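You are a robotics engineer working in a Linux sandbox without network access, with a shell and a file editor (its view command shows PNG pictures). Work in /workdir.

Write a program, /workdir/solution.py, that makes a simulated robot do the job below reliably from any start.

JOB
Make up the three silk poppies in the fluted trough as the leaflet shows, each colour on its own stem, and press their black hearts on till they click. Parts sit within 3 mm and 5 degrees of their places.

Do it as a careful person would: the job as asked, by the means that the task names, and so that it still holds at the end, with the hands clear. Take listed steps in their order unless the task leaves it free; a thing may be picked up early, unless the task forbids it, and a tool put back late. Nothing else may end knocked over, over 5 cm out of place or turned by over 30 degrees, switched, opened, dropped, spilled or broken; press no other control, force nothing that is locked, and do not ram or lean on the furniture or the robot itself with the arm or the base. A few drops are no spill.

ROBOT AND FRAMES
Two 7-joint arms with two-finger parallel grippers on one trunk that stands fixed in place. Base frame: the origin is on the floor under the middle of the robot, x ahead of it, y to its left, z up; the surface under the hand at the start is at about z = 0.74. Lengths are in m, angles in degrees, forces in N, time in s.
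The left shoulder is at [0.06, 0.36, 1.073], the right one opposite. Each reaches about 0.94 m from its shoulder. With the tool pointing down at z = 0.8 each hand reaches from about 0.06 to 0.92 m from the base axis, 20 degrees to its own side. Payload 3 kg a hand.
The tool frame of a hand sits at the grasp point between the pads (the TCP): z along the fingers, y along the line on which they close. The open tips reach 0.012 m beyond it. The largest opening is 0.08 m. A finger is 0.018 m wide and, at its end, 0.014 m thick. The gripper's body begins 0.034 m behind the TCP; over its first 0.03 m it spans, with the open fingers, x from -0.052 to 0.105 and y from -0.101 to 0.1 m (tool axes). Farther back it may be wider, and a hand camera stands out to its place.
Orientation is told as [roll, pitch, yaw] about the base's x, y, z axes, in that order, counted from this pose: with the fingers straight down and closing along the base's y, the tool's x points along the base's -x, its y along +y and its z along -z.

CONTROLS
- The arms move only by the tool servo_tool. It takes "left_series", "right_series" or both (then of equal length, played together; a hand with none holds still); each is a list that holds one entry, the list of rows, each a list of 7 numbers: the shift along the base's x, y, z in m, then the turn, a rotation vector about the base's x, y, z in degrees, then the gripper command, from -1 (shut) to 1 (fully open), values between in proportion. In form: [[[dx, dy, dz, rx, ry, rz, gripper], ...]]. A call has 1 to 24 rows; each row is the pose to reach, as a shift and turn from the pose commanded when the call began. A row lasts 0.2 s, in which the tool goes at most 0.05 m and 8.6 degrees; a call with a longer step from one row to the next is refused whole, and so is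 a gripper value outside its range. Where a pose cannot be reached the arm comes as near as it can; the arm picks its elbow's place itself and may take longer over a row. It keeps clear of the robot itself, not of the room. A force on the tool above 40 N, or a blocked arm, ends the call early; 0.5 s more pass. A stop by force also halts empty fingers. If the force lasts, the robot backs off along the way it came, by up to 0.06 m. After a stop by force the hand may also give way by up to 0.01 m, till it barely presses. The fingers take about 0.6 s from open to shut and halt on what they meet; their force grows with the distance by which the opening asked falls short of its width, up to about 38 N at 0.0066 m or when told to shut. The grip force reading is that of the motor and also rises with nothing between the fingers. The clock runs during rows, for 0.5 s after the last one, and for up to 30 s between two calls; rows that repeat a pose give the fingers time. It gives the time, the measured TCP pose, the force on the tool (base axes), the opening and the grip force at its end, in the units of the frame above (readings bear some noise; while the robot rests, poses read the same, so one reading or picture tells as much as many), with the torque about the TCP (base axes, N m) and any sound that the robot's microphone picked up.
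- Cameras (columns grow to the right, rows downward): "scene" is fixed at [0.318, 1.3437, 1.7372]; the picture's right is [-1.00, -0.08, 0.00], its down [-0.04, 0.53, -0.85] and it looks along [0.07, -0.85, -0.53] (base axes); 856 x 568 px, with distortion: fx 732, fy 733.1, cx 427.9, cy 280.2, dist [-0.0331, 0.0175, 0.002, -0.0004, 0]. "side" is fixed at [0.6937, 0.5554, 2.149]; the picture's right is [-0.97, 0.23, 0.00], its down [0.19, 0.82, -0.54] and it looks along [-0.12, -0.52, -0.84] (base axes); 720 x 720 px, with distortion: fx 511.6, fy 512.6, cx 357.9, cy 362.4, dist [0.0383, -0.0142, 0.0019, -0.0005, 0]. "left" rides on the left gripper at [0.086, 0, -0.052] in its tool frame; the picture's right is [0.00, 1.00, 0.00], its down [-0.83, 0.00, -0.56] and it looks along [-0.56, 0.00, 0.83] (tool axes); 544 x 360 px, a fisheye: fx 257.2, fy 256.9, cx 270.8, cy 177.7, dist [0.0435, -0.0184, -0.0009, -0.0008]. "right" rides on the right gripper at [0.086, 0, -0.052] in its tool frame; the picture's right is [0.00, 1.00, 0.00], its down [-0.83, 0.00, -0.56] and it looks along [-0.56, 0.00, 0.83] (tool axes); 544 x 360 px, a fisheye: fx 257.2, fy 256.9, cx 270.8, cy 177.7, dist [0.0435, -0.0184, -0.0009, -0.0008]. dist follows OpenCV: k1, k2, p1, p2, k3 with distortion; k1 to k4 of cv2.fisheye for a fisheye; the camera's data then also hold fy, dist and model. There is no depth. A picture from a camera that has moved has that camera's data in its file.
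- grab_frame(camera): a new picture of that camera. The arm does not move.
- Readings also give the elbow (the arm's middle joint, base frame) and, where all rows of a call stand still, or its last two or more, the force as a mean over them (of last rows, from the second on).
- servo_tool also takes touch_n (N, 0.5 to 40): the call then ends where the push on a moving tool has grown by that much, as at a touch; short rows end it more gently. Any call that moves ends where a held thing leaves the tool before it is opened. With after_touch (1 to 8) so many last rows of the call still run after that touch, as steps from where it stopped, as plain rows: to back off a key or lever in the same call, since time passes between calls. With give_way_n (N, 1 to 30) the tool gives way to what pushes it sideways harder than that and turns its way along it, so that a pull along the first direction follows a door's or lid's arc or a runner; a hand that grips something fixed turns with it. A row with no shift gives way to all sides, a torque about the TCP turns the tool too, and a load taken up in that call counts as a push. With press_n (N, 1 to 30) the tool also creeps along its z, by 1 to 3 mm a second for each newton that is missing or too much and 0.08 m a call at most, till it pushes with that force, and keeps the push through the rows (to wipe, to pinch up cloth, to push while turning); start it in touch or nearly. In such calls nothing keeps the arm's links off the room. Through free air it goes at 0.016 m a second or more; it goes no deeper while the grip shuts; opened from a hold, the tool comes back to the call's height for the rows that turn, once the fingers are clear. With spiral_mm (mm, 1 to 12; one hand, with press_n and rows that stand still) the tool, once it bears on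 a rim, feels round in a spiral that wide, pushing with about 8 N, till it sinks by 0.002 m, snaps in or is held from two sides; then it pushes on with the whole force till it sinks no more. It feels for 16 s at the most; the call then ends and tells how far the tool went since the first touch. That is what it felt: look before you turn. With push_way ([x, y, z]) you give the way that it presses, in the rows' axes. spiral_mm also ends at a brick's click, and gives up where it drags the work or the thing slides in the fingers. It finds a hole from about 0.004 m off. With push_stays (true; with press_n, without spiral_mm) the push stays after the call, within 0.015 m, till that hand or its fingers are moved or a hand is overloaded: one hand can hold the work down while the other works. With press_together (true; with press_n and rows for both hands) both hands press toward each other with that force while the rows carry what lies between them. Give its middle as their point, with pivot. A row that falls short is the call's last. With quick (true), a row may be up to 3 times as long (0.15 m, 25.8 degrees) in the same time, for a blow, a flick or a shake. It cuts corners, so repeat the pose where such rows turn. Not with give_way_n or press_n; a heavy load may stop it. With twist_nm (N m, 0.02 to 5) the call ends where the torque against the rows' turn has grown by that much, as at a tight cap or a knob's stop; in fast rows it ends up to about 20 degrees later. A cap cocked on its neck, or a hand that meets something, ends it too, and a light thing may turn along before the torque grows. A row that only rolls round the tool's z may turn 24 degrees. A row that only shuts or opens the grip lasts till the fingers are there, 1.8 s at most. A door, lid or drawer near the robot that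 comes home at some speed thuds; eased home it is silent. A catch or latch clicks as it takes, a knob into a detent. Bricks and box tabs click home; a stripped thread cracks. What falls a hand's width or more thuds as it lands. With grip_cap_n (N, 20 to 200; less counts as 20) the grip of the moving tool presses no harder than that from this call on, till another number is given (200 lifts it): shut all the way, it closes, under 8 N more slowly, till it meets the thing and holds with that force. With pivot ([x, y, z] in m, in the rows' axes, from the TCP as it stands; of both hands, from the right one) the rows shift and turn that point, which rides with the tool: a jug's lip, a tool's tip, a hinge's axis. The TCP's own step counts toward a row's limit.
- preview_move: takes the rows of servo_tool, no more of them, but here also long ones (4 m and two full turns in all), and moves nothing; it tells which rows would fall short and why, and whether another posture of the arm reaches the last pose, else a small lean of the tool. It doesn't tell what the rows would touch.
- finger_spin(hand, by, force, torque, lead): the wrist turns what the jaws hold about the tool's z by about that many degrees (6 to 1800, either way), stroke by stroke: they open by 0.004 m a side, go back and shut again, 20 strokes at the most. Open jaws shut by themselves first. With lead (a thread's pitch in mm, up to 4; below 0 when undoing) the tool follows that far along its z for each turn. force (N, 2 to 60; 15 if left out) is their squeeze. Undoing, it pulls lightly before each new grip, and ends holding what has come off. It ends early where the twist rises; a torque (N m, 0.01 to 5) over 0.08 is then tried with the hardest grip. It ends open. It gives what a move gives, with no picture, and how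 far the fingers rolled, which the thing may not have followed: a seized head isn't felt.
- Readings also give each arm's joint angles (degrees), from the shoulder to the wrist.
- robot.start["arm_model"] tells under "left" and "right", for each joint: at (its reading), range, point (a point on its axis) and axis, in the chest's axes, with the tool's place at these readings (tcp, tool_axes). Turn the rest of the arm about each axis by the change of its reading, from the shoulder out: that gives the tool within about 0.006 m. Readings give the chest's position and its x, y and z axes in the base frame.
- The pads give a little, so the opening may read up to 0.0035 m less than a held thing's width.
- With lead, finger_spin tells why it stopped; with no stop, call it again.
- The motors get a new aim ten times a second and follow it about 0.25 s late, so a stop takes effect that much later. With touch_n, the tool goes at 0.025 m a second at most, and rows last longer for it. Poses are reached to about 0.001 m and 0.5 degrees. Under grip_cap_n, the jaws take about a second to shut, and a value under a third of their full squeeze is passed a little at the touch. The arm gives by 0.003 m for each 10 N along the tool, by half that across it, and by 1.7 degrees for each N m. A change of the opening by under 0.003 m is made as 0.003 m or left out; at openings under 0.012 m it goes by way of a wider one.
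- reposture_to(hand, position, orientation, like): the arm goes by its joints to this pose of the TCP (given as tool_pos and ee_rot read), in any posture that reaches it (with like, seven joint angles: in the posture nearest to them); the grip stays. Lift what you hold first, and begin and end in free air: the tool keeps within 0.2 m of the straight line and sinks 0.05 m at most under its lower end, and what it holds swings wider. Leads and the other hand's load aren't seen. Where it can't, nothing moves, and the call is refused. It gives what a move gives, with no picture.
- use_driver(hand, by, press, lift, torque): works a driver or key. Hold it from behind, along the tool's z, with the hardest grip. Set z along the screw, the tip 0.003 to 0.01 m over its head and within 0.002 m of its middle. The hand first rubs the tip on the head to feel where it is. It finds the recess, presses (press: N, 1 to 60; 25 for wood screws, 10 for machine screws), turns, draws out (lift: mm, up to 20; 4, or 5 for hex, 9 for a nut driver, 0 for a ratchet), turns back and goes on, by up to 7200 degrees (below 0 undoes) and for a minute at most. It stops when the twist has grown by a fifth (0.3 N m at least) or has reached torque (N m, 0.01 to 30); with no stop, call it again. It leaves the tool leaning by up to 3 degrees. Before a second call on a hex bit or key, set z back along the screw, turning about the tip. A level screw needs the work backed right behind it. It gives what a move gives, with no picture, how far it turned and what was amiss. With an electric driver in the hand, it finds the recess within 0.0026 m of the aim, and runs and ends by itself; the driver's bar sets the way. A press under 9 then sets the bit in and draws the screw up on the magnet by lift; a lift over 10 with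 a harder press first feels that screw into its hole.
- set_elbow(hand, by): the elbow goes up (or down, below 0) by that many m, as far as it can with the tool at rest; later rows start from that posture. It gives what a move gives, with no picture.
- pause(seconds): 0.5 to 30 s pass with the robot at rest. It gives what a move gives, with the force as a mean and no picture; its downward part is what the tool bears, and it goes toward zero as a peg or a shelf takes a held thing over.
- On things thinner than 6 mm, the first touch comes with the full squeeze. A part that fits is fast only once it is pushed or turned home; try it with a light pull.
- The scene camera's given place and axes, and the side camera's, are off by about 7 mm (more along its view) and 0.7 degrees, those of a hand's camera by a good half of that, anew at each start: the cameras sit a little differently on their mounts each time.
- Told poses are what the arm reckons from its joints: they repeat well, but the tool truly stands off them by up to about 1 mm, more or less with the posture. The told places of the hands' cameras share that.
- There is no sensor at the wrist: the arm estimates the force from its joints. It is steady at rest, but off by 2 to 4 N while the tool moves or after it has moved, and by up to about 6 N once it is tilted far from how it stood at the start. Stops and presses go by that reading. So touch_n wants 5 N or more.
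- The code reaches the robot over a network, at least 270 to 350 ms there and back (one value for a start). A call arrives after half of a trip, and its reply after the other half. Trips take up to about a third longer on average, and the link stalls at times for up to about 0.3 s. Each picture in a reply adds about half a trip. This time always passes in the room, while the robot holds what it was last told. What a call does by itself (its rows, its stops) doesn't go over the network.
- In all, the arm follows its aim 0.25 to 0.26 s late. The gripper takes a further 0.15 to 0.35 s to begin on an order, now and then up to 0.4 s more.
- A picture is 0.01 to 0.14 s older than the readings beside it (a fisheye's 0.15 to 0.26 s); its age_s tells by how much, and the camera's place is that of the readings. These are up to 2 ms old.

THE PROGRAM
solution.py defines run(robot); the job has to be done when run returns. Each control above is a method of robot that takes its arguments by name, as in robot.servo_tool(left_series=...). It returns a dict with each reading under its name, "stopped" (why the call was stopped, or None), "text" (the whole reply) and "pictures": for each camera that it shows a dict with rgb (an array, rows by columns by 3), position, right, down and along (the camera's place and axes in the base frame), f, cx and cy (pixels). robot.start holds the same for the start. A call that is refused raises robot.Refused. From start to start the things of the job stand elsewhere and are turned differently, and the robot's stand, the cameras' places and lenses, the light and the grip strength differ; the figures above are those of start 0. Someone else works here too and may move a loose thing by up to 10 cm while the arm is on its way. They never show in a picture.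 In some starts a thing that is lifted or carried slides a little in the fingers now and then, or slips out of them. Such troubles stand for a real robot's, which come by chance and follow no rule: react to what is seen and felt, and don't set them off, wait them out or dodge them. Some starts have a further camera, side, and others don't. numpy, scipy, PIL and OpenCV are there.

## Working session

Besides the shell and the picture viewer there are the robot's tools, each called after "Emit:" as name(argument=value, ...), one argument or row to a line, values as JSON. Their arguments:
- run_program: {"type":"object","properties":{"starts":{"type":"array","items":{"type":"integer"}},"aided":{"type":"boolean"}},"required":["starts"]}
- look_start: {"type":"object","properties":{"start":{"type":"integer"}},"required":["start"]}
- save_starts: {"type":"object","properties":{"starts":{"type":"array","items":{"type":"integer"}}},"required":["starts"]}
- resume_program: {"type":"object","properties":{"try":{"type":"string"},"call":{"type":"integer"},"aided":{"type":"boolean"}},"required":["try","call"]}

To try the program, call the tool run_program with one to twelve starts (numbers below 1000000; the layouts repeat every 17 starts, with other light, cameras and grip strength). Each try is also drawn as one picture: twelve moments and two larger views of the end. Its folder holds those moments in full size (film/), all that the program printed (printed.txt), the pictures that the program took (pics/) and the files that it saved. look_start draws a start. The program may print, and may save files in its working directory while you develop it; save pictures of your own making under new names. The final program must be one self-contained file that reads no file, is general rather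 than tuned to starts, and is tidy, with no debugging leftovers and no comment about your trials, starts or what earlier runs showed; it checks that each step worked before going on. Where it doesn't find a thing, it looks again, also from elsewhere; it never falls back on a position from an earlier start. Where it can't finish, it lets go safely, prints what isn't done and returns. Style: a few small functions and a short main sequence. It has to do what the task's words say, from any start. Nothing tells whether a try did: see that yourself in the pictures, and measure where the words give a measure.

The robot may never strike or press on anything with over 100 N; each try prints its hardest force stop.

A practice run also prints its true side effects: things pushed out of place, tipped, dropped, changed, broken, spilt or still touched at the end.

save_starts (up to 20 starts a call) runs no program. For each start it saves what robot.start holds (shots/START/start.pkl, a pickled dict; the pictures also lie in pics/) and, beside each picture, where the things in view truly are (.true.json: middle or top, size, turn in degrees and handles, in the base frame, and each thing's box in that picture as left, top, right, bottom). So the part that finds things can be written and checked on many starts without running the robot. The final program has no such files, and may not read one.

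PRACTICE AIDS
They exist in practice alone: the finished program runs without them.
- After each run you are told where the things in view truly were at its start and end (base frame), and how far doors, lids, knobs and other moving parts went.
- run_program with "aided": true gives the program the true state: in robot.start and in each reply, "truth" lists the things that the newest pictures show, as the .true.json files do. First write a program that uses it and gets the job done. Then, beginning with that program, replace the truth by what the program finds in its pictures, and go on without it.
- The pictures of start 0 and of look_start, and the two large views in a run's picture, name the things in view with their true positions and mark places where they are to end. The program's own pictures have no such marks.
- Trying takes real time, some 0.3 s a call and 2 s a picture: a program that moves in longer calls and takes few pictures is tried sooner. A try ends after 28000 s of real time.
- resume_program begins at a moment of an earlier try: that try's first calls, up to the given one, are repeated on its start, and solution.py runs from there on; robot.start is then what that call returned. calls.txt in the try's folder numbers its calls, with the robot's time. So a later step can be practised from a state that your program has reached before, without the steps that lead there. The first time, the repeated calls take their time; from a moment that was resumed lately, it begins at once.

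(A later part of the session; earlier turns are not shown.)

```bash
cd /workdir && cat src/g_plan.py src/h_work.py src/j_job.py
```

```text
# ---------------------------------------------------------------- choosing a grip and a way

HOVER, ASIDE, ABOVE = 0.035, 0.035, 0.007
TILTS, NOTCH = np.array([-45, -40, -30, -20, -10, 0, 5, 10, 15, 20, 25, 30, 35]), 4
HEADINGS = wrap(np.arange(0, 360, NOTCH))
ENOUGH = 2


class Site:
    """A place at which a thing is gripped or let go, with the height over it from which the hand looks."""

    def __init__(self, bench, thing, pose, hover=None, skip=(), flower=None):
        self.thing, self.pose, self.flower = thing, pose, flower
        self.hover = hover or (0.055 if "stem" in thing.kind else HOVER)
        self.points = bench.points(thing, *skip)
        self.points = self.points[np.linalg.norm(self.points - pose[:3, 3], axis=1) < 0.45]

    def tool(self, heading, tilt):
        point = place(self.pose, UP * self.thing.shape.hold) + UP * ABOVE
        point[2] = max(point[2], TABLE + 0.0015 + 0.012 * np.cos(np.radians(tilt)) + 0.009 * abs(np.sin(np.radians(tilt))))
        return tool_frame(point, heading, tilt)

    def opening(self, tool):
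        """How wide the fingers have to be to get round the thing."""
        local = place(np.linalg.inv(tool) @ self.pose, self.thing.shape.sparse)
        return min(2 * np.abs(local[np.abs(local[:, 0]) < 0.014, 1]).max(initial=0) + 0.013, OPEN)

    def lookouts(self, arm, tool):
        over = shifted(tool, UP * self.hover)
        return [arm.within(over @ frame(offset)) for offset in ((-0.045, 0, -0.055), (0, ASIDE, 0), (0, -ASIDE, 0))]

    def room(self, arm, tool):
        """How well the hand can work here like this: about the mm that it has to spare."""
        slack = min(arm.slack(tool), arm.slack(shifted(tool, UP * self.hover)))
        if slack < 0 or (self.flower and tilt_of(tool) < -4):
            return -99
        opening = self.opening(tool)
        clear = min(arm.clearance(pose, opening, self.points) for pose in [tool, *self.lookouts(arm, tool)[1:]])
        awkward = abs(tilt_of(tool) - 15) / 8 + abs(arm.twist(tool)) / 50
        return min(1000 * clear, 12 + 1000 * slack, 24) / (1 + awkward / 18)

    def handiest(self, arm, turns=(0,), upright=0):
        """The tool's pose with the most room, also when it is turned by these angles."""
        def worth(way):
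            return min(self.room(arm, self.tool(way[0] + turn, way[1])) for turn in turns) - upright * way[1]
        return self.tool(*max(itertools.product(HEADINGS[::2], TILTS), key=worth))

    def rooms(self, arms):
        """The room for each arm, tilt and heading."""
        return np.array([[[self.room(arm, self.tool(heading, tilt)) for heading in HEADINGS] for tilt in TILTS] for arm in arms])


def by_grip(rooms, yaw):
    """The rooms with the heading counted from a thing that is turned by `yaw`."""
    return np.roll(rooms, -int(round(yaw / NOTCH)), 2)


def grippable(thing, rooms):
    """Leaves are best taken between their blades; if they are taken askew, the pads turn them."""
    askew = np.abs(wrap(HEADINGS, 180)) * (thing.kind == "leaves")
    return np.where(askew > 60, -99, rooms * np.where(askew > 25, 0.5, 1 - askew / 250))


def pick_rooms(bench, thing):
    """The room for taking a thing from where it is, by arm, tilt and grip."""
    return grippable(thing, by_grip(Site(bench, thing, thing.pose).rooms(bench.arms), yaw_of(thing.pose)))


def goal_site(bench, flower, thing):
    if "stem" in thing.kind:
        return Site(bench, thing, frame(bench.hole(flower.along) - UP * HOLE_DEPTH), flower=flower)
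    pose = frame(flower.top() - UP * CARRY[thing.kind], bench.leaflet_yaw(thing))
    return Site(bench, thing, pose, HOVER + CARRY[thing.kind], flower.parts, flower)


def way_stations(bench, flower, thing):
    """Where a thing can be left to be gripped anew: a stem in an empty hole, any other part on the table."""
    if "stem" not in thing.kind:
        return [Site(bench, thing, frame(spot)) for spot in bench.free_spots(thing)]
    return [goal_site(bench, other, thing) for other in bench.flowers if other is not flower and not other.parts]


def ways(bench, flower, thing):
    """Each place and turn at which the thing may be let go, as (site, yaw, rooms by grip, how good the way on is)."""
    goal, spin = goal_site(bench, flower, thing), thing.shape.spin or NOTCH
    rooms = goal.rooms(bench.arms)
    found = [(goal, yaw, by_grip(rooms, yaw), 99) for yaw in yaw_of(goal.pose) + np.arange(0, 360, spin)]
    home = grippable(thing, np.max([way[2] for way in found], 0))
    for station in way_stations(bench, flower, thing):
        rooms = station.rooms(bench.arms)
        found += [(station, yaw, by_grip(rooms, yaw), 0.45 * np.minimum(by_grip(rooms, yaw), home).max()) for yaw in HEADINGS]
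    return goal, found


def choose_grip(bench, things, found):
    """Of these things, the one that is best taken, with the arm and the tool's pose for it."""
    onward = np.max([np.minimum(rooms, worth) + 0.1 * rooms for _, _, rooms, worth in found], 0)
    best = (ENOUGH, None)
    for thing in things:
        site, yaw = Site(bench, thing, thing.pose), yaw_of(thing.pose)
        here = pick_rooms(bench, thing)
        scores = np.minimum(here, onward) + 0.05 * (here + onward)
        arm, tilt, grip = np.unravel_index(scores.argmax(), scores.shape)
        if scores.max() > best[0]:
            best = scores.max(), (site, bench.arms[arm], site.tool(HEADINGS[grip] + yaw, TILTS[tilt]))
    if best[1] is None:
        raise Trouble(f"there is no room to take the {things[0]} to its place")
    return best[1]


def choose_drop(arm, found):
    """The best place for what the arm holds, and the thing's pose there."""
    def score(way):
        room = way[0].room(arm, frame(way[0].pose[:3, 3], way[1]) @ np.linalg.inv(arm.grip))
        return min(room, way[3]) + 0.1 * room
    site, yaw, _, _ = best = max(found, key=score)
    if score(best) < ENOUGH:
        raise Trouble(f"there is no room to put the {arm.held} anywhere")
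    return site, frame(site.pose[:3, 3], yaw)


# ---------------------------------------------------------------- taking and placing

PECKS = [(0, 0), (1.2, 0), (-1.2, 0), (2.4, 0), (-2.4, 0), (0.6, 1), (-0.6, 1), (-0.6, -1), (0.6, -1),
         (3.6, 0), (-3.6, 0), (1.8, 1), (-1.8, 1), (-1.8, -1), (1.8, -1)]  # ahead and across, in mm


def look_at(bench, arm, site, tool):
    """Three views of a site: from high above, and from either side of the way down to it."""
    call_on(bench, arm)
    views = []
    for lookout in site.lookouts(arm, tool):
        travel(bench, arm, lookout, None if arm.held else site.gap)
        views.append(arm.look())
    return views


def best_fit(views, thing, pose, spread):
    """Petals are nearly alike, so each of the five is tried in front."""
    turns = spins(pose, 360, 72) if thing.shape.spin == 72 else [pose]
    return max((fit(views, thing, turn, spread) for turn in turns), key=lambda result: result[1])


def locate(views, thing, height=3):
    """Finds a thing again near where it was, in close views, to a fraction of a mm."""
    lean = 2 if "stem" in thing.kind else 0
    turns = [thing.pose @ frame(yaw=yaw) for yaw in ((-10, 0, 10) if thing.shape.spin else (0,))]
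    pose, _ = search(views, thing, turns, grid(13, 1.3))
    pose, _ = search(views, thing, [pose], grid(4, 1, height))
    pose, share = best_fit(views, thing, pose, (3, 3, height, lean, lean, 6 * bool(thing.shape.spin)))
    if share < 0.3:
        raise Trouble(f"the {thing} is not where it was")
    return pose


def after_slide(views, thing, pose, spread):
    """The best fit if the thing has slid down, swung or turned between the pads."""
    middle = place(pose, UP * thing.shape.hold)
    swings = np.linspace(-1, 1, 21) * (5 if "stem" in thing.kind else 30)
    drops = np.outer(np.arange(-0.016, 0.008, 0.001), UP)
    pose, _ = search(views, thing, [turned(pose, (0, swing, 0), middle) for swing in swings], drops)
    if thing.shape.spin:
        pose, _ = search(views, thing, [pose @ frame(yaw=yaw) for yaw in range(-30, 31, 5)], drops / 5)
    return fit(views, thing, fit(views, thing, pose, spread)[0], spread)


def feel_grip(arm, views, just_gripped=False):
    """Measures how the held thing sits in the fingers. Spreads count from the hand: ahead, across and up."""
    thing, level = arm.held, tool_frame((0, 0, 0), 0, tilt_of(views[-1].tool))
    views, before = [view.seen_from(view.tool @ np.linalg.inv(level)) for view in views], level @ arm.grip
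    is_stem, spin = "stem" in thing.kind, bool(thing.shape.spin)
    if just_gripped:
        pose, share = fit(views, thing, before, (0.3, 1, 0.3, 2, 1, 0) if is_stem else (0.15, 1, 0.7, 0.3, 0.3, 8 * spin))
    else:
        pose, share = fit(views, thing, before, (0.3, 0.3, 0.3, 1, 3, 0) if is_stem else (0.03, 0.3, 0.7, 0.3, 0.2, 2 * spin))
        slid, better = after_slide(views, thing, before, (1, 0.3, 2, 1, 6, 0) if is_stem else (0.6, 0.3, 3, 0.5, 4, 4 * spin))
        if 1 - better < 0.75 * (1 - share):
            pose, share = slid, better
    if is_stem and not just_gripped:
        pose, _ = fit(views[:1], Thing("foot", "green"), pose, (2, 0.3, 0, 0, 0, 0), (3, 2, 1.5))
    arm.grip = np.linalg.inv(level) @ pose
    return share


def pick(bench, things, found):
    """Takes up the handiest of these things; returns the arm that holds it."""
    site, arm, tool = choose_grip(bench, things, found)
    thing = site.thing
    thing.pose = locate(look_at(bench, arm, site, tool), thing)
    floor = min(STEM_FLOORS, key=lambda height: abs(height - thing.pose[2, 3])) if "stem" in thing.kind else TABLE
    site = Site(bench, thing, shifted(thing.pose, UP * (floor - thing.pose[2, 3])))
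    tool = site.tool(heading_of(tool), tilt_of(tool))
    if site.room(arm, tool) < 1:
        raise Trouble(f"the {thing} lies closer to something than it seemed")
    arm.arrive(shifted(tool, UP * site.hover))
    arm.arrive(shifted(tool, UP * 0.006), tool, step=0.012)
    arm.go(gap=0, grip_cap_n=20 if thing.shape.spin else 200)
    if abs(arm.read("finger_gap") - thing.shape.width) > 0.005:
        raise Trouble(f"the fingers did not close on the {thing}")
    view = arm.look()
    arm.held, arm.grip, arm.doubt = thing, np.linalg.inv(view.tool) @ thing.pose, False
    arm.grip[1, 3] -= place(arm.grip, UP * thing.shape.hold)[1]
    feel_grip(arm, [view], just_gripped=True)
    arm.sag = (view.tool @ arm.grip)[2, 3] - floor
    arm.arrive(shifted(arm.pose, UP * site.hover), step=0.015)
    return arm


def mouth(bench, site, views):
    """The point at which the held thing's foot has to enter: a hole's middle, or the top of a stem."""
    kind, flower = site.thing.kind, site.flower
    if "stem" in kind:
        target = Thing("eyelet", "white", frame(bench.hole(flower.along)))
    else:
        in_red = flower.colour == "red" and kind in ("cup", "heart")
        target = Thing(f"tip for {kind}", "yellow" if in_red else "green", frame(flower.top()))
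    return np.append(locate(views, target, 0.3 if "stem" in kind else 3)[:2, 3], target.pose[2, 3])


def aim(bench, arm, site, pose, depth):
    """Brings the held thing just over its place; returns the tool's pose at which it is about to enter."""
    tool, foot_views = pose @ np.linalg.inv(arm.grip), []
    if "stem" in arm.held.kind:  # its foot shows only against the table, not against the foam
        call_on(bench, arm)
        travel(bench, arm, arm.within(shifted(tool, bench.trough.pose[:3, :3] @ (0, -0.085, site.hover))))
        foot_views.append(arm.look())
    views = look_at(bench, arm, site, tool)
    for closer in (True, False):
        share = feel_grip(arm, foot_views + views)
        entry = mouth(bench, site, [without_held(view, arm) for view in views]) + UP * arm.sag
        tool = frame(entry, yaw_of(pose)) @ np.linalg.inv(arm.grip)
        if share < 0.25 or site.room(arm, shifted(tool, -UP * depth)) < 1:
            arm.doubt = True
            raise Trouble(f"the {arm.held} sits too badly in the fingers")
        if closer:
            arm.arrive(shifted(tool, UP * (site.hover - depth)), shifted(tool, UP * 0.008), step=0.02)
            views.append(arm.look())
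    return tool


def peck(arm, tool, depth, offsets):
    """Dips the held thing into its place, trying round about where it meets a rim; tells whether it went in."""
    for ahead, across in offsets:
        start = shifted(tool, frame(yaw=heading_of(tool))[:3, :3] @ (ahead, across, 0) / 1000)
        arm.arrive(shifted(start, UP * 0.004))
        arm.go(shifted(start, -UP * 0.0045), step=0.004)
        lag = arm.lag()
        if lag < 0.0022 and depth > 0.005:
            arm.go(shifted(start, -UP * depth), step=0.005, touch_n=9)
        if lag < 0.0022 and start[2, 3] - arm.pose[2, 3] > depth / 2:
            return True
        arm.go(shifted(start, UP * (0.004 if lag < 0.007 else 0.016)))
        if lag > 0.007:
            break
    return False


def thread(bench, arm, site, pose):
    """Puts the held part on its stem, or the held stem in its hole. A stem swings in the fingers when it meets
    a rim, so it is measured anew after each dip."""
    is_stem = "stem" in arm.held.kind
    depth = HOLE_DEPTH - 0.001 if is_stem else CARRY[arm.held.kind]
    for offsets in [[offset] for offset in PECKS[:9]] if is_stem else [PECKS[:5], PECKS]:
        if peck(arm, aim(bench, arm, site, pose, depth), depth, offsets):
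            return
    arm.doubt = True
    raise Trouble(f"the {arm.held} does not go in")


def set_down(bench, arm, site, pose):
    """Stands the held part on the table."""
    call_on(bench, arm)
    travel(bench, arm, shifted(pose @ np.linalg.inv(arm.grip), UP * site.hover))
    feel_grip(arm, [arm.look()])
    tool = shifted(pose @ np.linalg.inv(arm.grip), UP * (arm.sag + 0.0005))
    arm.go(shifted(tool, UP * 0.015), tool, step=0.005, touch_n=9)


def let_go(arm, rise):
    thing, arm.held = arm.held, None
    thing.pose = arm.pose @ arm.grip
    arm.go(gap=arm.read("finger_gap") + (0.007 if thing.kind == "heart" else 0.014))
    arm.arrive(shifted(arm.pose, UP * rise), step=0.015)


def check_seat(bench, arm, flower, part):
    """Looks whether the part sits where it belongs; returns by how much it is turned from the leaflet's way."""
    seat = frame((*part.pose[:2, 3], flower.seat(part.kind)), yaw_of(part.pose))
    model = Thing("crown", "yellow") if part.kind == "heart" else part
    for side, height in ((0, 0.055), (25, 0.09), (-25, 0.03)):
        heading = yaw_of(bench.trough.pose) + 90 + side * arm.sign
        front = place(seat, UP * part.shape.hold) + frame(yaw=heading)[:3, :3] @ (-0.1, 0, height)
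        travel(bench, arm, arm.within(tool_frame(front, heading, 15)), OPEN)
        views = [arm.look()]
        pose, _ = search(views, model, spins(seat, model.shape.spin, 6), grid(1, 1, 8))
        pose, share = best_fit(views, model, pose, (0.7, 0.7, 3, 1, 1, 5 * bool(model.shape.spin)))
        if share > 0.3 and abs(pose[2, 3] - seat[2, 3]) < 0.005:
            part.pose = frame(seat[:3, 3], yaw_of(pose))
            return wrap(yaw_of(pose) - bench.leaflet_yaw(part), part.shape.spin) if part.shape.spin else 0
    raise Trouble(f"the {part} has not stayed in its place")


def turn_home(bench, arm, flower, part, angle):
    """Turns a part on its stem. Leaves lie too low for the hand, so they are turned with the stem."""
    handle = flower.parts[0] if part.kind == "leaves" else part
    site = Site(bench, handle, frame((*part.pose[:2, 3], handle.pose[2, 3])), skip=flower.parts)
    tool = site.handiest(arm, (0, angle))
    travel(bench, arm, shifted(tool, UP * site.hover), site.gap)
    arm.arrive(tool, step=0.012)
    arm.go(gap=0, grip_cap_n=20)
    arm.go(turned(tool, UP * angle, site.pose[:3, 3]))
    arm.go(gap=site.gap)
    arm.arrive(shifted(arm.pose, UP * site.hover), step=0.015)


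def press_heart(bench, arm, flower):
    """Presses the heart home with the shut fingertips, a few newtons at a time, till it clicks."""
    heart = flower.parts[-1]
    tool = Site(bench, heart, heart.pose, skip=flower.parts).handiest(arm, upright=0.5)
    tool[:3, 3] = place(heart.pose, UP * heart.shape.height) - 0.012 * tool[:3, 2]
    call_on(bench, arm)
    travel(bench, arm, shifted(tool, UP * 0.035))
    arm.arrive(shifted(tool, UP * 0.03), gap=0, grip_cap_n=200)
    arm.arrive(shifted(tool, UP * 0.005), step=0.01)
    rest, heard = arm.read("ft_force")[2], ""
    for depth in np.arange(0.003, 0.025, 0.003):
        arm.go(shifted(tool, -UP * depth), step=0.003)
        heard += arm.reply["text"]
        if "snap" in heard or arm.read("ft_force")[2] - rest > 30:
            break
    arm.go(shifted(tool, UP * 0.04), step=0.01)
    flower.clicked = "snap" in heard + arm.reply["text"]
    if not flower.clicked:
        raise Trouble("the heart has not clicked")


# ---------------------------------------------------------------- the job

def lift_clear(bench):
    """Frees the hands after a mishap and lifts them a little."""
    for arm in bench.arms:
        if arm.held and not arm.grips(arm.held):
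            arm.held = None
        if not arm.held and arm.gap == 0:
            arm.go(gap=arm.read("finger_gap") + 0.014)
        if arm.pose[2, 3] < 1:
            arm.go(arm.within(shifted(arm.pose, UP * 0.05)), step=0.015)


def carry(bench, flower, step):
    """Takes the flower's next part one leg of its way: to its place, or to where it can be gripped better."""
    arm = next((arm for arm in bench.arms if arm.held), None)
    things = [arm.held] if arm else bench.in_sight(*flower.needs(step))
    goal, found = ways(bench, flower, things[0])
    arm = arm or pick(bench, things, found)
    part = arm.held
    site, pose = choose_drop(arm, [way for way in found if not (arm.doubt and way[0] is goal)] or found)
    (thread if site.flower else set_down)(bench, arm, site, pose)
    let_go(arm, site.hover)
    if site is goal:
        error = check_seat(bench, arm, flower, part)
        bench.loose.remove(part)
        flower.parts.append(part)
        flower.arm = arm
        for _ in range(3):
            if abs(error) > 3:
                turn_home(bench, arm, flower, part, -error)
                error = check_seat(bench, arm, flower, part)


def do_step(bench, flower, step):
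    """Works at one step of one flower till it is done, looking the bench over again after each mishap."""
    mishap = False
    for _ in range(9):
        try:
            if mishap:
                lift_clear(bench)
                survey(bench)
            mishap = False
            if len(flower.parts) <= STEPS.index(step):
                carry(bench, flower, step)
            if len(flower.parts) == len(STEPS):
                press_heart(bench, flower.arm, flower)
        except Trouble as trouble:
            print(f"{flower}, {step}: {trouble}")
            mishap = True
        if flower.clicked if step == "heart" else len(flower.parts) > STEPS.index(step) and not mishap:
            return
    raise Trouble(f"the {step} of the {flower} is not in place")


def run(robot):
    bench = Bench(robot)
    try:
        survey(bench)
        for step in STEPS:
            for flower in bench.flowers:
                do_step(bench, flower, step)
    except Trouble as trouble:
        print("Not finished:", trouble)
    for arm in bench.arms:
        travel(bench, arm, rest_pose(arm))
```

```bash
cd /workdir && cat dev.py mk.sh lg.sh sub.py
```

```text
# ======== DEV TAIL (not in the final file)
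import pickle, time, traceback, builtins
_LOG = open('log.txt', 'w'); _FITS = []; _S = dict(call=0, robot=None, t=0, pecks=[], bench=None)
def log(*a):
    _LOG.write('[%d %.0fs] ' % (_S['call'], _S['t']) + ' '.join(str(x) for x in a) + '\n'); _LOG.flush()
def print(*a):
    log('PRINT', *a); builtins.print('[%d]' % _S['call'], *[str(x)[:150] for x in a])
def _r(x, k=1): return np.round(np.asarray(x, float), k).tolist()
def _p(pose): return '%s y%.1f l%.1f' % (_r(pose[:3, 3] * 1000), yaw_of(pose), lean_of(pose))
class _Robot:
    def __init__(s, r): s.r = r; s.start = r.start; s.Refused = r.Refused
    def __getattr__(s, name):
        def f(**k):
            _S['call'] += 1; rep = getattr(s.r, name)(**k); _S['t'] = rep.get('time', _S['t'])
            for p in rep.get('pictures', {}).values(): p['call'] = _S['call']
            heard = [l for l in rep['text'].split('\n') if 'heard' in l]
            if rep.get('stopped') or heard: log('   !', rep.get('stopped'), heard)
            return rep
        return f
_fit = fit
def fit(views, thing, pose, spread, *a):
    out, share = _fit(views, thing, pose, spread, *a)
    caller = traceback.extract_stack(limit=5); names = [c.name for c in caller]
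    if 'sightings' not in names:
        vs = []
        for v in views:
            d = {k: x for k, x in v.__dict__.items() if k not in ('rgb', 'tints', 'clear', 'picture')}
            d['picture'] = {k: x for k, x in v.picture.items() if k != 'rgb'}; d['clear'] = cv2.imencode('.png', v.clear)[1]; vs.append(d)
        _FITS.append(dict(call=_S['call'], who=[n for n in names[:-1] if n[0] != '<' and n != 'best_fit'][-1], views=vs, kind=thing.kind, colour=thing.colour, pose=pose, spread=spread, out=out, share=share, args=a))
    return out, share
def _wrap(name, before=None, after=None):
    f = globals()[name]
    def g(*a, **k):
        st = before(*a, **k) if before else None
        out = f(*a, **k)
        if after: after(st, out, *a, **k)
        return out
    g.__name__ = name; globals()[name] = g
def _lev(arm): return tool_frame((0, 0, 0), 0, tilt_of(arm.pose)) @ arm.grip
def _lp(P): return '%s rot%s' % (_r(P[:3, 3] * 1000), _r(Rotation.from_matrix(P[:3, :3]).as_euler('zyx', degrees=True)[::-1]))
_wrap('survey', None, lambda st, out, b, *a: log('SURVEY trough', _p(b.trough.pose), '|', '; '.join('%s %s' % (t, None if t.pose is None else _p(t.pose)) for t in b.loose)))
_wrap('locate', lambda v, t, *a, **k: t.pose.copy(), lambda st, out, v, t, *a, **k: log('  locate', t, len(v), _p(out), 'd', _r((out - st)[:3, 3] * 1000), 'share %.2f' % max(f['share'] for f in _FITS[-5:] if f['kind'] == t.kind and f['call'] == _S['call'])))
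_wrap('feel_grip', lambda arm, *a, **k: _lev(arm), lambda st, out, arm, v, *a, **k: log('  grip', arm.held, len(v), _lp(_lev(arm)), 'd', _r((_lev(arm) - st)[:3, 3] * 1000), 'share %.2f gap %.1f sag %.1f' % (out or 0, 1000 * arm.read('finger_gap'), 1000 * arm.sag)))
_wrap('choose_grip', None, lambda st, out, *a: log('PICK', out[0].thing, out[1].side, _p(out[0].pose), 'h%.0f t%.0f room %.0f' % (heading_of(out[2]), tilt_of(out[2]), out[0].room(out[1], out[2]))))
_wrap('choose_drop', None, lambda st, out, arm, *a: log(' DROP', _p(out[1]), 'h%.0f t%.0f room %.0f' % (heading_of(T := out[1] @ np.linalg.inv(arm.grip)), tilt_of(T), out[0].room(arm, T))))
def _pk(st, out, arm, tool, *a):
    n = _S.pop('lags', 0); d = a[1][n - 1] if out else None
    log('  PECK', arm.held, d); _S['pecks'].append(arm.held.kind[:2] + ('' if d == (0, 0) else 'X' if d is None else '(%g,%g)' % d))
_wrap('peck', None, _pk)
_lag = Arm.lag
def _l(s): x = _lag(s); _S['lags'] = _S.get('lags', 0) + 1; log('   lag %.1f F' % (x * 1000), s.read('ft_force').tolist()); return x
Arm.lag = _l
_wrap('check_seat', None, lambda st, out, b, arm, f, part: log('  SEAT', part, 'dz %.1f' % (1000 * (_FITS[-1]['out'][2, 3] - f.seat(part.kind))), 'share %.2f' % max(x['share'] for x in _FITS[-5:] if x['call'] == _S['call']), 'yaw err %.1f' % out))
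_wrap('turn_home', None, lambda st, out, b, arm, f, part, angle: (log('  TURN', part, _r(angle)), _S['pecks'].append('T%d' % angle)))
_wrap('press_heart', None, lambda st, out, b, arm, *a: (log('  PRESS', 'h%.0f t%.0f' % (heading_of(arm.pose), tilt_of(arm.pose))), _S['pecks'].append('CLICK')))
_wrap('set_down', None, lambda st, out, *a: _S['pecks'].append('_'))
_run = run
def run(robot):
    t0 = time.time()
    try: _run(_Robot(robot))
    except Exception: builtins.print(traceback.format_exc()[-1500:]); log(traceback.format_exc())
    finally:
        pickle.dump(_FITS, open('fits.pkl', 'wb')); builtins.print('calls', _S['call'], 'sim', _S['t'], 'real %.0f' % (time.time() - t0), ' '.join(_S['pecks']))
#!/bin/sh
cd /workdir; cat src/[a-y]_*.py > clean.py
if [ "$1" = final ]; then cp clean.py solution.py; else cat clean.py dev.py $1 > solution.py; fi
python3 -m py_compile solution.py && wc -l clean.py
#!/bin/sh
# lg.sh RUN from to
awk -F'[[ ]' -v a=$2 -v b=$3 '$2+0>=a && $2+0<=b' runs/$1/log.txt | sed 's/green //; s/the commanded pose now.*//' | cut -c1-${4:-150}
def sub(p,a,b):
    p=p if '.' in p else __import__('glob').glob('/workdir/src/%s_*.py'%p)[0]
    s=open(p).read(); assert s.count(a)==1,(p,s.count(a),a); open(p,'w').write(s.replace(a,b,1))
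```

```bash
cd /workdir && ls runs | tail -20; for r in runs/024_*; do echo == $r; grep -E "SEAT|TURN|PRESS|PRINT" $r/log.txt | sed 's/green //' | cut -c1-90 | awk '{printf "%s | ", $0} END {print ""}' | sed 's/  */ /g; s/SEAT //g; s/share //g; s/yaw err/ye/g' | cut -c1-1500; done; ls runs/024_start12
```

```text
019_start114
019_start116
020_start9
021_start3
021_start9
022_start3
022_start9
023_start1
023_start3
023_start6
023_start9
024_start1
024_start12
024_start3
024_start6
024_start7
024_start9
025_start1
026_start1
027_start9
== runs/024_start1
[81 132s] medium stem dz -2.0 0.74 ye 0.0 | [110 179s] long stem dz -0.3 0.78 ye 0.0 | [138 220s] short stem dz -0.2 0.74 ye 0.0 | [181 305s] leaves dz -2.2 0.56 ye 0.4 | [208 354s] leaves dz 0.5 0.56 ye -2.5 | [227 388s] PRINT red poppy, leaves: the tip for leaves is not where it was | [248 430s] PRINT red poppy, leaves: the tip for leaves is not where it was | [269 471s] PRINT red poppy, leaves: the tip for leaves is not where it was | [297 525s] leaves dz -1.1 0.74 ye 12.7 | [303 536s] TURN leaves -12.7 | [305 539s] leaves dz -0.2 0.64 ye -1.1 | [335 593s] calyx dz -1.5 0.88 ye 0.0 | [362 641s] calyx dz -0.5 0.86 ye 0.0 | [394 692s] calyx dz -0.3 0.88 ye 0.0 | [444 771s] blue ring dz -1.5 0.84 ye -1.6 | [470 819s] cream ring dz -2.2 0.86 ye -0.4 | [513 913s] red ring dz 0.6 0.81 ye 0.5 | [540 965s] blue cup dz -3.4 0.56 ye 1.7 | [566 1012s] cream cup dz -2.6 0.56 ye -2.5 | [598 1071s] red cup dz -2.2 0.58 ye -1.6 | [623 1120s] black heart dz 2.2 0.97 ye 0.0 | [632 1135s] PRESS h64 t5 | [661 1187s] black heart dz 3.1 0.77 ye 0.0 | [673 1206s] PRINT cream poppy, heart: the heart has not clicked | [699 1247s] PRINT cream poppy, heart: the heart has not clicked | [723 1287s] PRINT cream poppy, heart: the heart has not clicked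 | [743 1319s] PRESS h-32 t20 | [768 1361s] black heart dz 4.2 0.94 ye 0.0 | [779 1379s] PRINT red poppy, heart: the heart has not clicked | [804 1418s] PRINT red poppy, heart: the heart has not clicked | [829 1456s] PRINT red poppy, heart: the heart has n
== runs/024_start12
[54 90s] medium stem dz -1.6 0.75 ye 0.0 | [82 132s] long stem dz -0.1 0.84 ye 0.0 | [123 188s] short stem dz -1.2 0.69 ye 0.0 | [149 235s] leaves dz -1.1 0.78 ye -3.1 | [155 246s] TURN leaves 3.1 | [157 248s] leaves dz -1.2 0.76 ye -1.2 | [183 295s] leaves dz -0.5 0.73 ye 2.4 | [225 372s] leaves dz -1.8 0.73 ye 0.3 | [257 420s] calyx dz -1.2 0.67 ye 0.0 | [283 466s] calyx dz -0.9 0.88 ye 0.0 | [309 510s] calyx dz -1.3 0.78 ye 0.0 | [336 562s] blue ring dz 0.0 0.78 ye 0.5 | [362 611s] cream ring dz -0.6 0.75 ye -0.1 | [406 705s] red ring dz -1.0 0.88 ye 1.0 | [433 758s] blue cup dz -2.3 0.54 ye -2.1 | [459 806s] cream cup dz -0.9 0.44 ye -1.7 | [502 907s] red cup dz -1.9 0.57 ye 3.1 | [508 918s] TURN red cup -3.1 | [510 921s] red cup dz -2.0 0.51 ye 15.0 | [516 932s] TURN red cup -15.0 | [518 935s] red cup dz -0.5 0.51 ye -1.5 | [544 991s] black heart dz 3.9 0.77 ye 0.0 | [551 1004s] PRESS h32 t0 | [577 1054s] black heart dz 3.4 0.97 ye 0.0 | [589 1072s] PRINT cream poppy, heart: the heart has not clicked | [615 1114s] PRINT cream poppy, heart: the heart has not clicked | [640 1155s] PRINT cream poppy, heart: the heart has not clicked | [665 1195s] PRINT cream poppy, heart: the heart has not clicked | [690 1236s] PRESS h-32 t10 | [715 1279s] black heart dz 4.1 0.79 ye 0.0 | [727 1299s] PRINT red poppy, heart: the heart has not clicked | [753 1342s] PRINT red poppy, heart: the heart has not clicked | [779 1385s] PRINT red poppy, heart: the heart has not clicked | [805 1427s] P
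== runs/024_start3
[41 75s] medium stem dz -1.3 0.76 ye 0.0 | [108 166s] long stem dz -2.0 0.81 ye 0.0 | [149 221s] short stem dz -2.3 0.67 ye 0.0 | [175 269s] leaves dz -1.5 0.80 ye 6.2 | [181 280s] TURN leaves -6.2 | [183 282s] leaves dz -1.5 0.80 ye -0.7 | [209 328s] leaves dz -0.4 0.75 ye -3.1 | [215 338s] TURN leaves 3.1 | [217 340s] leaves dz -0.4 0.70 ye 0.2 | [243 388s] leaves dz -2.1 0.71 ye -0.2 | [269 439s] calyx dz -1.8 0.79 ye 0.0 | [296 492s] calyx dz -1.5 0.88 ye 0.0 | [322 539s] calyx dz -2.8 0.84 ye 0.0 | [348 588s] blue ring dz -1.1 0.78 ye -0.1 | [354 607s] PRINT cream poppy, ring: the cream ring is not where it was | [374 652s] PRINT cream poppy, ring: the cream ring is not where it was | [413 725s] cream ring dz -1.7 0.83 ye 10.4 | [419 737s] TURN cream ring -10.4 | [421 739s] cream ring dz -1.8 0.73 ye -0.2 | [450 795s] red ring dz -2.2 0.85 ye 0.1 | [476 844s] blue cup dz -3.4 0.49 ye 0.7 | [525 925s] cream cup dz -2.7 0.53 ye -3.2 | [531 936s] TURN cream cup 3.2 | [533 938s] cream cup dz -4.1 0.33 ye 9.0 | [539 949s] TURN cream cup -9.0 | [541 950s] cream cup dz -1.2 0.34 ye 15.1 | [547 966s] TURN cream cup -15.1 | [549 968s] cream cup dz -3.6 0.52 ye -31.1 | [575 1020s] red cup dz -2.4 0.53 ye -1.5 | [600 1075s] black heart dz 2.4 0.83 ye 0.0 | [608 1088s] PRESS h40 t0 | [696 1210s] PRINT cream poppy, heart: the black heart does not go in | [740 1302s] black heart dz 1.4 0.80 ye 0.0 | [748 1315s] PRESS h-32 t5 | [773 1364s] black heart dz 2.5 0.60 ye 0.0 | [784 1382s] P
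== runs/024_start6
[41 75s] medium stem dz -0.8 0.70 ye 0.0 | [82 137s] long stem dz -1.5 0.83 ye 0.0 | [123 195s] short stem dz -1.7 0.72 ye 0.0 | [132 217s] PRINT blue poppy, leaves: the fingers did not close on the leaves | [189 329s] leaves dz -1.2 0.76 ye 3.8 | [195 340s] TURN leaves -3.8 | [197 342s] leaves dz -0.9 0.72 ye 0.0 | [224 392s] leaves dz -0.2 0.72 ye -1.9 | [250 440s] leaves dz -3.1 0.79 ye -8.5 | [256 452s] TURN leaves 8.5 | [258 454s] leaves dz -1.8 0.67 ye -1.5 | [285 510s] calyx dz -1.8 0.66 ye 0.0 | [312 562s] calyx dz -1.0 0.71 ye 0.0 | [338 610s] calyx dz -2.1 0.80 ye 0.0 | [371 669s] blue ring dz -0.1 0.72 ye -0.1 | [388 702s] PRINT cream poppy, ring: the cream ring sits too badly in the fingers | [433 799s] cream ring dz -0.7 0.84 ye 0.5 | [460 852s] red ring dz -0.4 0.82 ye 0.0 | [486 903s] blue cup dz -1.8 0.54 ye -0.7 | [513 957s] cream cup dz -1.2 0.58 ye -1.3 | [557 1056s] red cup dz -1.2 0.56 ye -1.5 | [583 1111s] black heart dz 2.8 0.94 ye 0.0 | [591 1125s] PRESS h56 t0 | [604 1158s] PRINT cream poppy, heart: the left arm fell short | [618 1192s] PRINT cream poppy, heart: the left arm fell short | [631 1222s] PRINT cream poppy, heart: the left arm fell short | [644 1255s] PRINT cream poppy, heart: the left arm fell short | [657 1284s] PRINT cream poppy, heart: the left arm fell short | [670 1316s] PRINT cream poppy, heart: the left arm fell short | [683 1348s] PRINT cream poppy, heart: the left arm fell short | [696 1382s] PRINT cream poppy, heart: the left arm
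== runs/024_start7
[41 70s] medium stem dz -1.7 0.78 ye 0.0 | [69 113s] long stem dz -0.5 0.84 ye 0.0 | [110 169s] short stem dz -1.7 0.65 ye 0.0 | [136 218s] leaves dz -0.8 0.84 ye -1.2 | [162 265s] leaves dz -0.3 0.81 ye 1.0 | [188 312s] leaves dz -2.3 0.78 ye 8.9 | [194 323s] TURN leaves -8.9 | [196 326s] leaves dz -1.8 0.81 ye 0.1 | [222 375s] calyx dz -0.9 0.88 ye 0.0 | [228 394s] PRINT cream poppy, calyx: the calyx is not where it was | [267 465s] calyx dz -0.9 0.83 ye 0.0 | [293 508s] calyx dz -1.0 0.71 ye 0.0 | [320 560s] blue ring dz -0.0 0.86 ye 1.2 | [346 607s] cream ring dz -1.2 0.90 ye -2.0 | [390 704s] red ring dz -0.2 0.84 ye -0.2 | [417 756s] blue cup dz -1.4 0.57 ye -0.3 | [443 807s] cream cup dz -0.7 0.54 ye -0.6 | [486 912s] red cup dz -0.9 0.56 ye -0.9 | [521 978s] PRINT blue poppy, heart: the black heart has not stayed in its place | [551 1038s] PRINT blue poppy, heart: the tip for heart is not where it was | [570 1079s] PRINT blue poppy, heart: the tip for heart is not where it was | [589 1121s] PRINT blue poppy, heart: the tip for heart is not where it was | [603 1156s] PRINT blue poppy, heart: the left arm stopped: stopped in row 9 (left hand): t | [633 1215s] PRINT blue poppy, heart: the tip for heart is not where it was | [642 1230s] PRINT blue poppy, heart: the right arm stopped: stopped in row 8 (right hand): | [656 1249s] PRINT blue poppy, heart: the black heart is not to be seen | [668 1268s] PRINT blue poppy, heart: the black heart is not to be seen | [668 1268s] 
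== runs/024_start9
[41 76s] medium stem dz -0.9 0.70 ye 0.0 | [69 122s] long stem dz -0.8 0.85 ye 0.0 | [97 164s] short stem dz -1.1 0.73 ye 0.0 | [123 214s] leaves dz 0.0 0.70 ye 4.9 | [129 226s] TURN leaves -4.9 | [131 228s] leaves dz -0.9 0.75 ye -0.1 | [157 278s] leaves dz 0.4 0.71 ye 6.5 | [163 290s] TURN leaves -6.5 | [165 292s] leaves dz -0.1 0.66 ye 0.5 | [191 338s] leaves dz -1.4 0.81 ye -2.0 | [217 387s] calyx dz -0.2 0.71 ye 0.0 | [243 434s] calyx dz -0.7 0.74 ye 0.0 | [269 484s] calyx dz -0.3 0.88 ye 0.0 | [275 506s] PRINT blue poppy, ring: the right arm stopped: stopped in row 8 (right hand): t | [315 584s] blue ring dz -0.6 0.80 ye -0.6 | [327 617s] PRINT cream poppy, ring: the right arm stopped: stopped in row 14 (right hand): | [328 620s] PRINT cream poppy, ring: the cream ring has left the fingers | [348 665s] PRINT cream poppy, ring: the cream ring is not where it was | [361 686s] PRINT cream poppy, ring: the cream ring is not to be seen | [373 710s] PRINT cream poppy, ring: the cream ring is not to be seen | [385 733s] PRINT cream poppy, ring: there is no room to take the cream ring to its place | [397 765s] PRINT cream poppy, ring: the cream ring is not to be seen | [409 789s] PRINT cream poppy, ring: the cream ring is not to be seen | [421 814s] PRINT cream poppy, ring: the cream ring is not to be seen | [421 814s] PRINT Not finished: the ring of the cream poppy is not in place | 
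calls.txt
film
film.png
fits.pkl
log.txt
pics
printed.txt
solution.py
```

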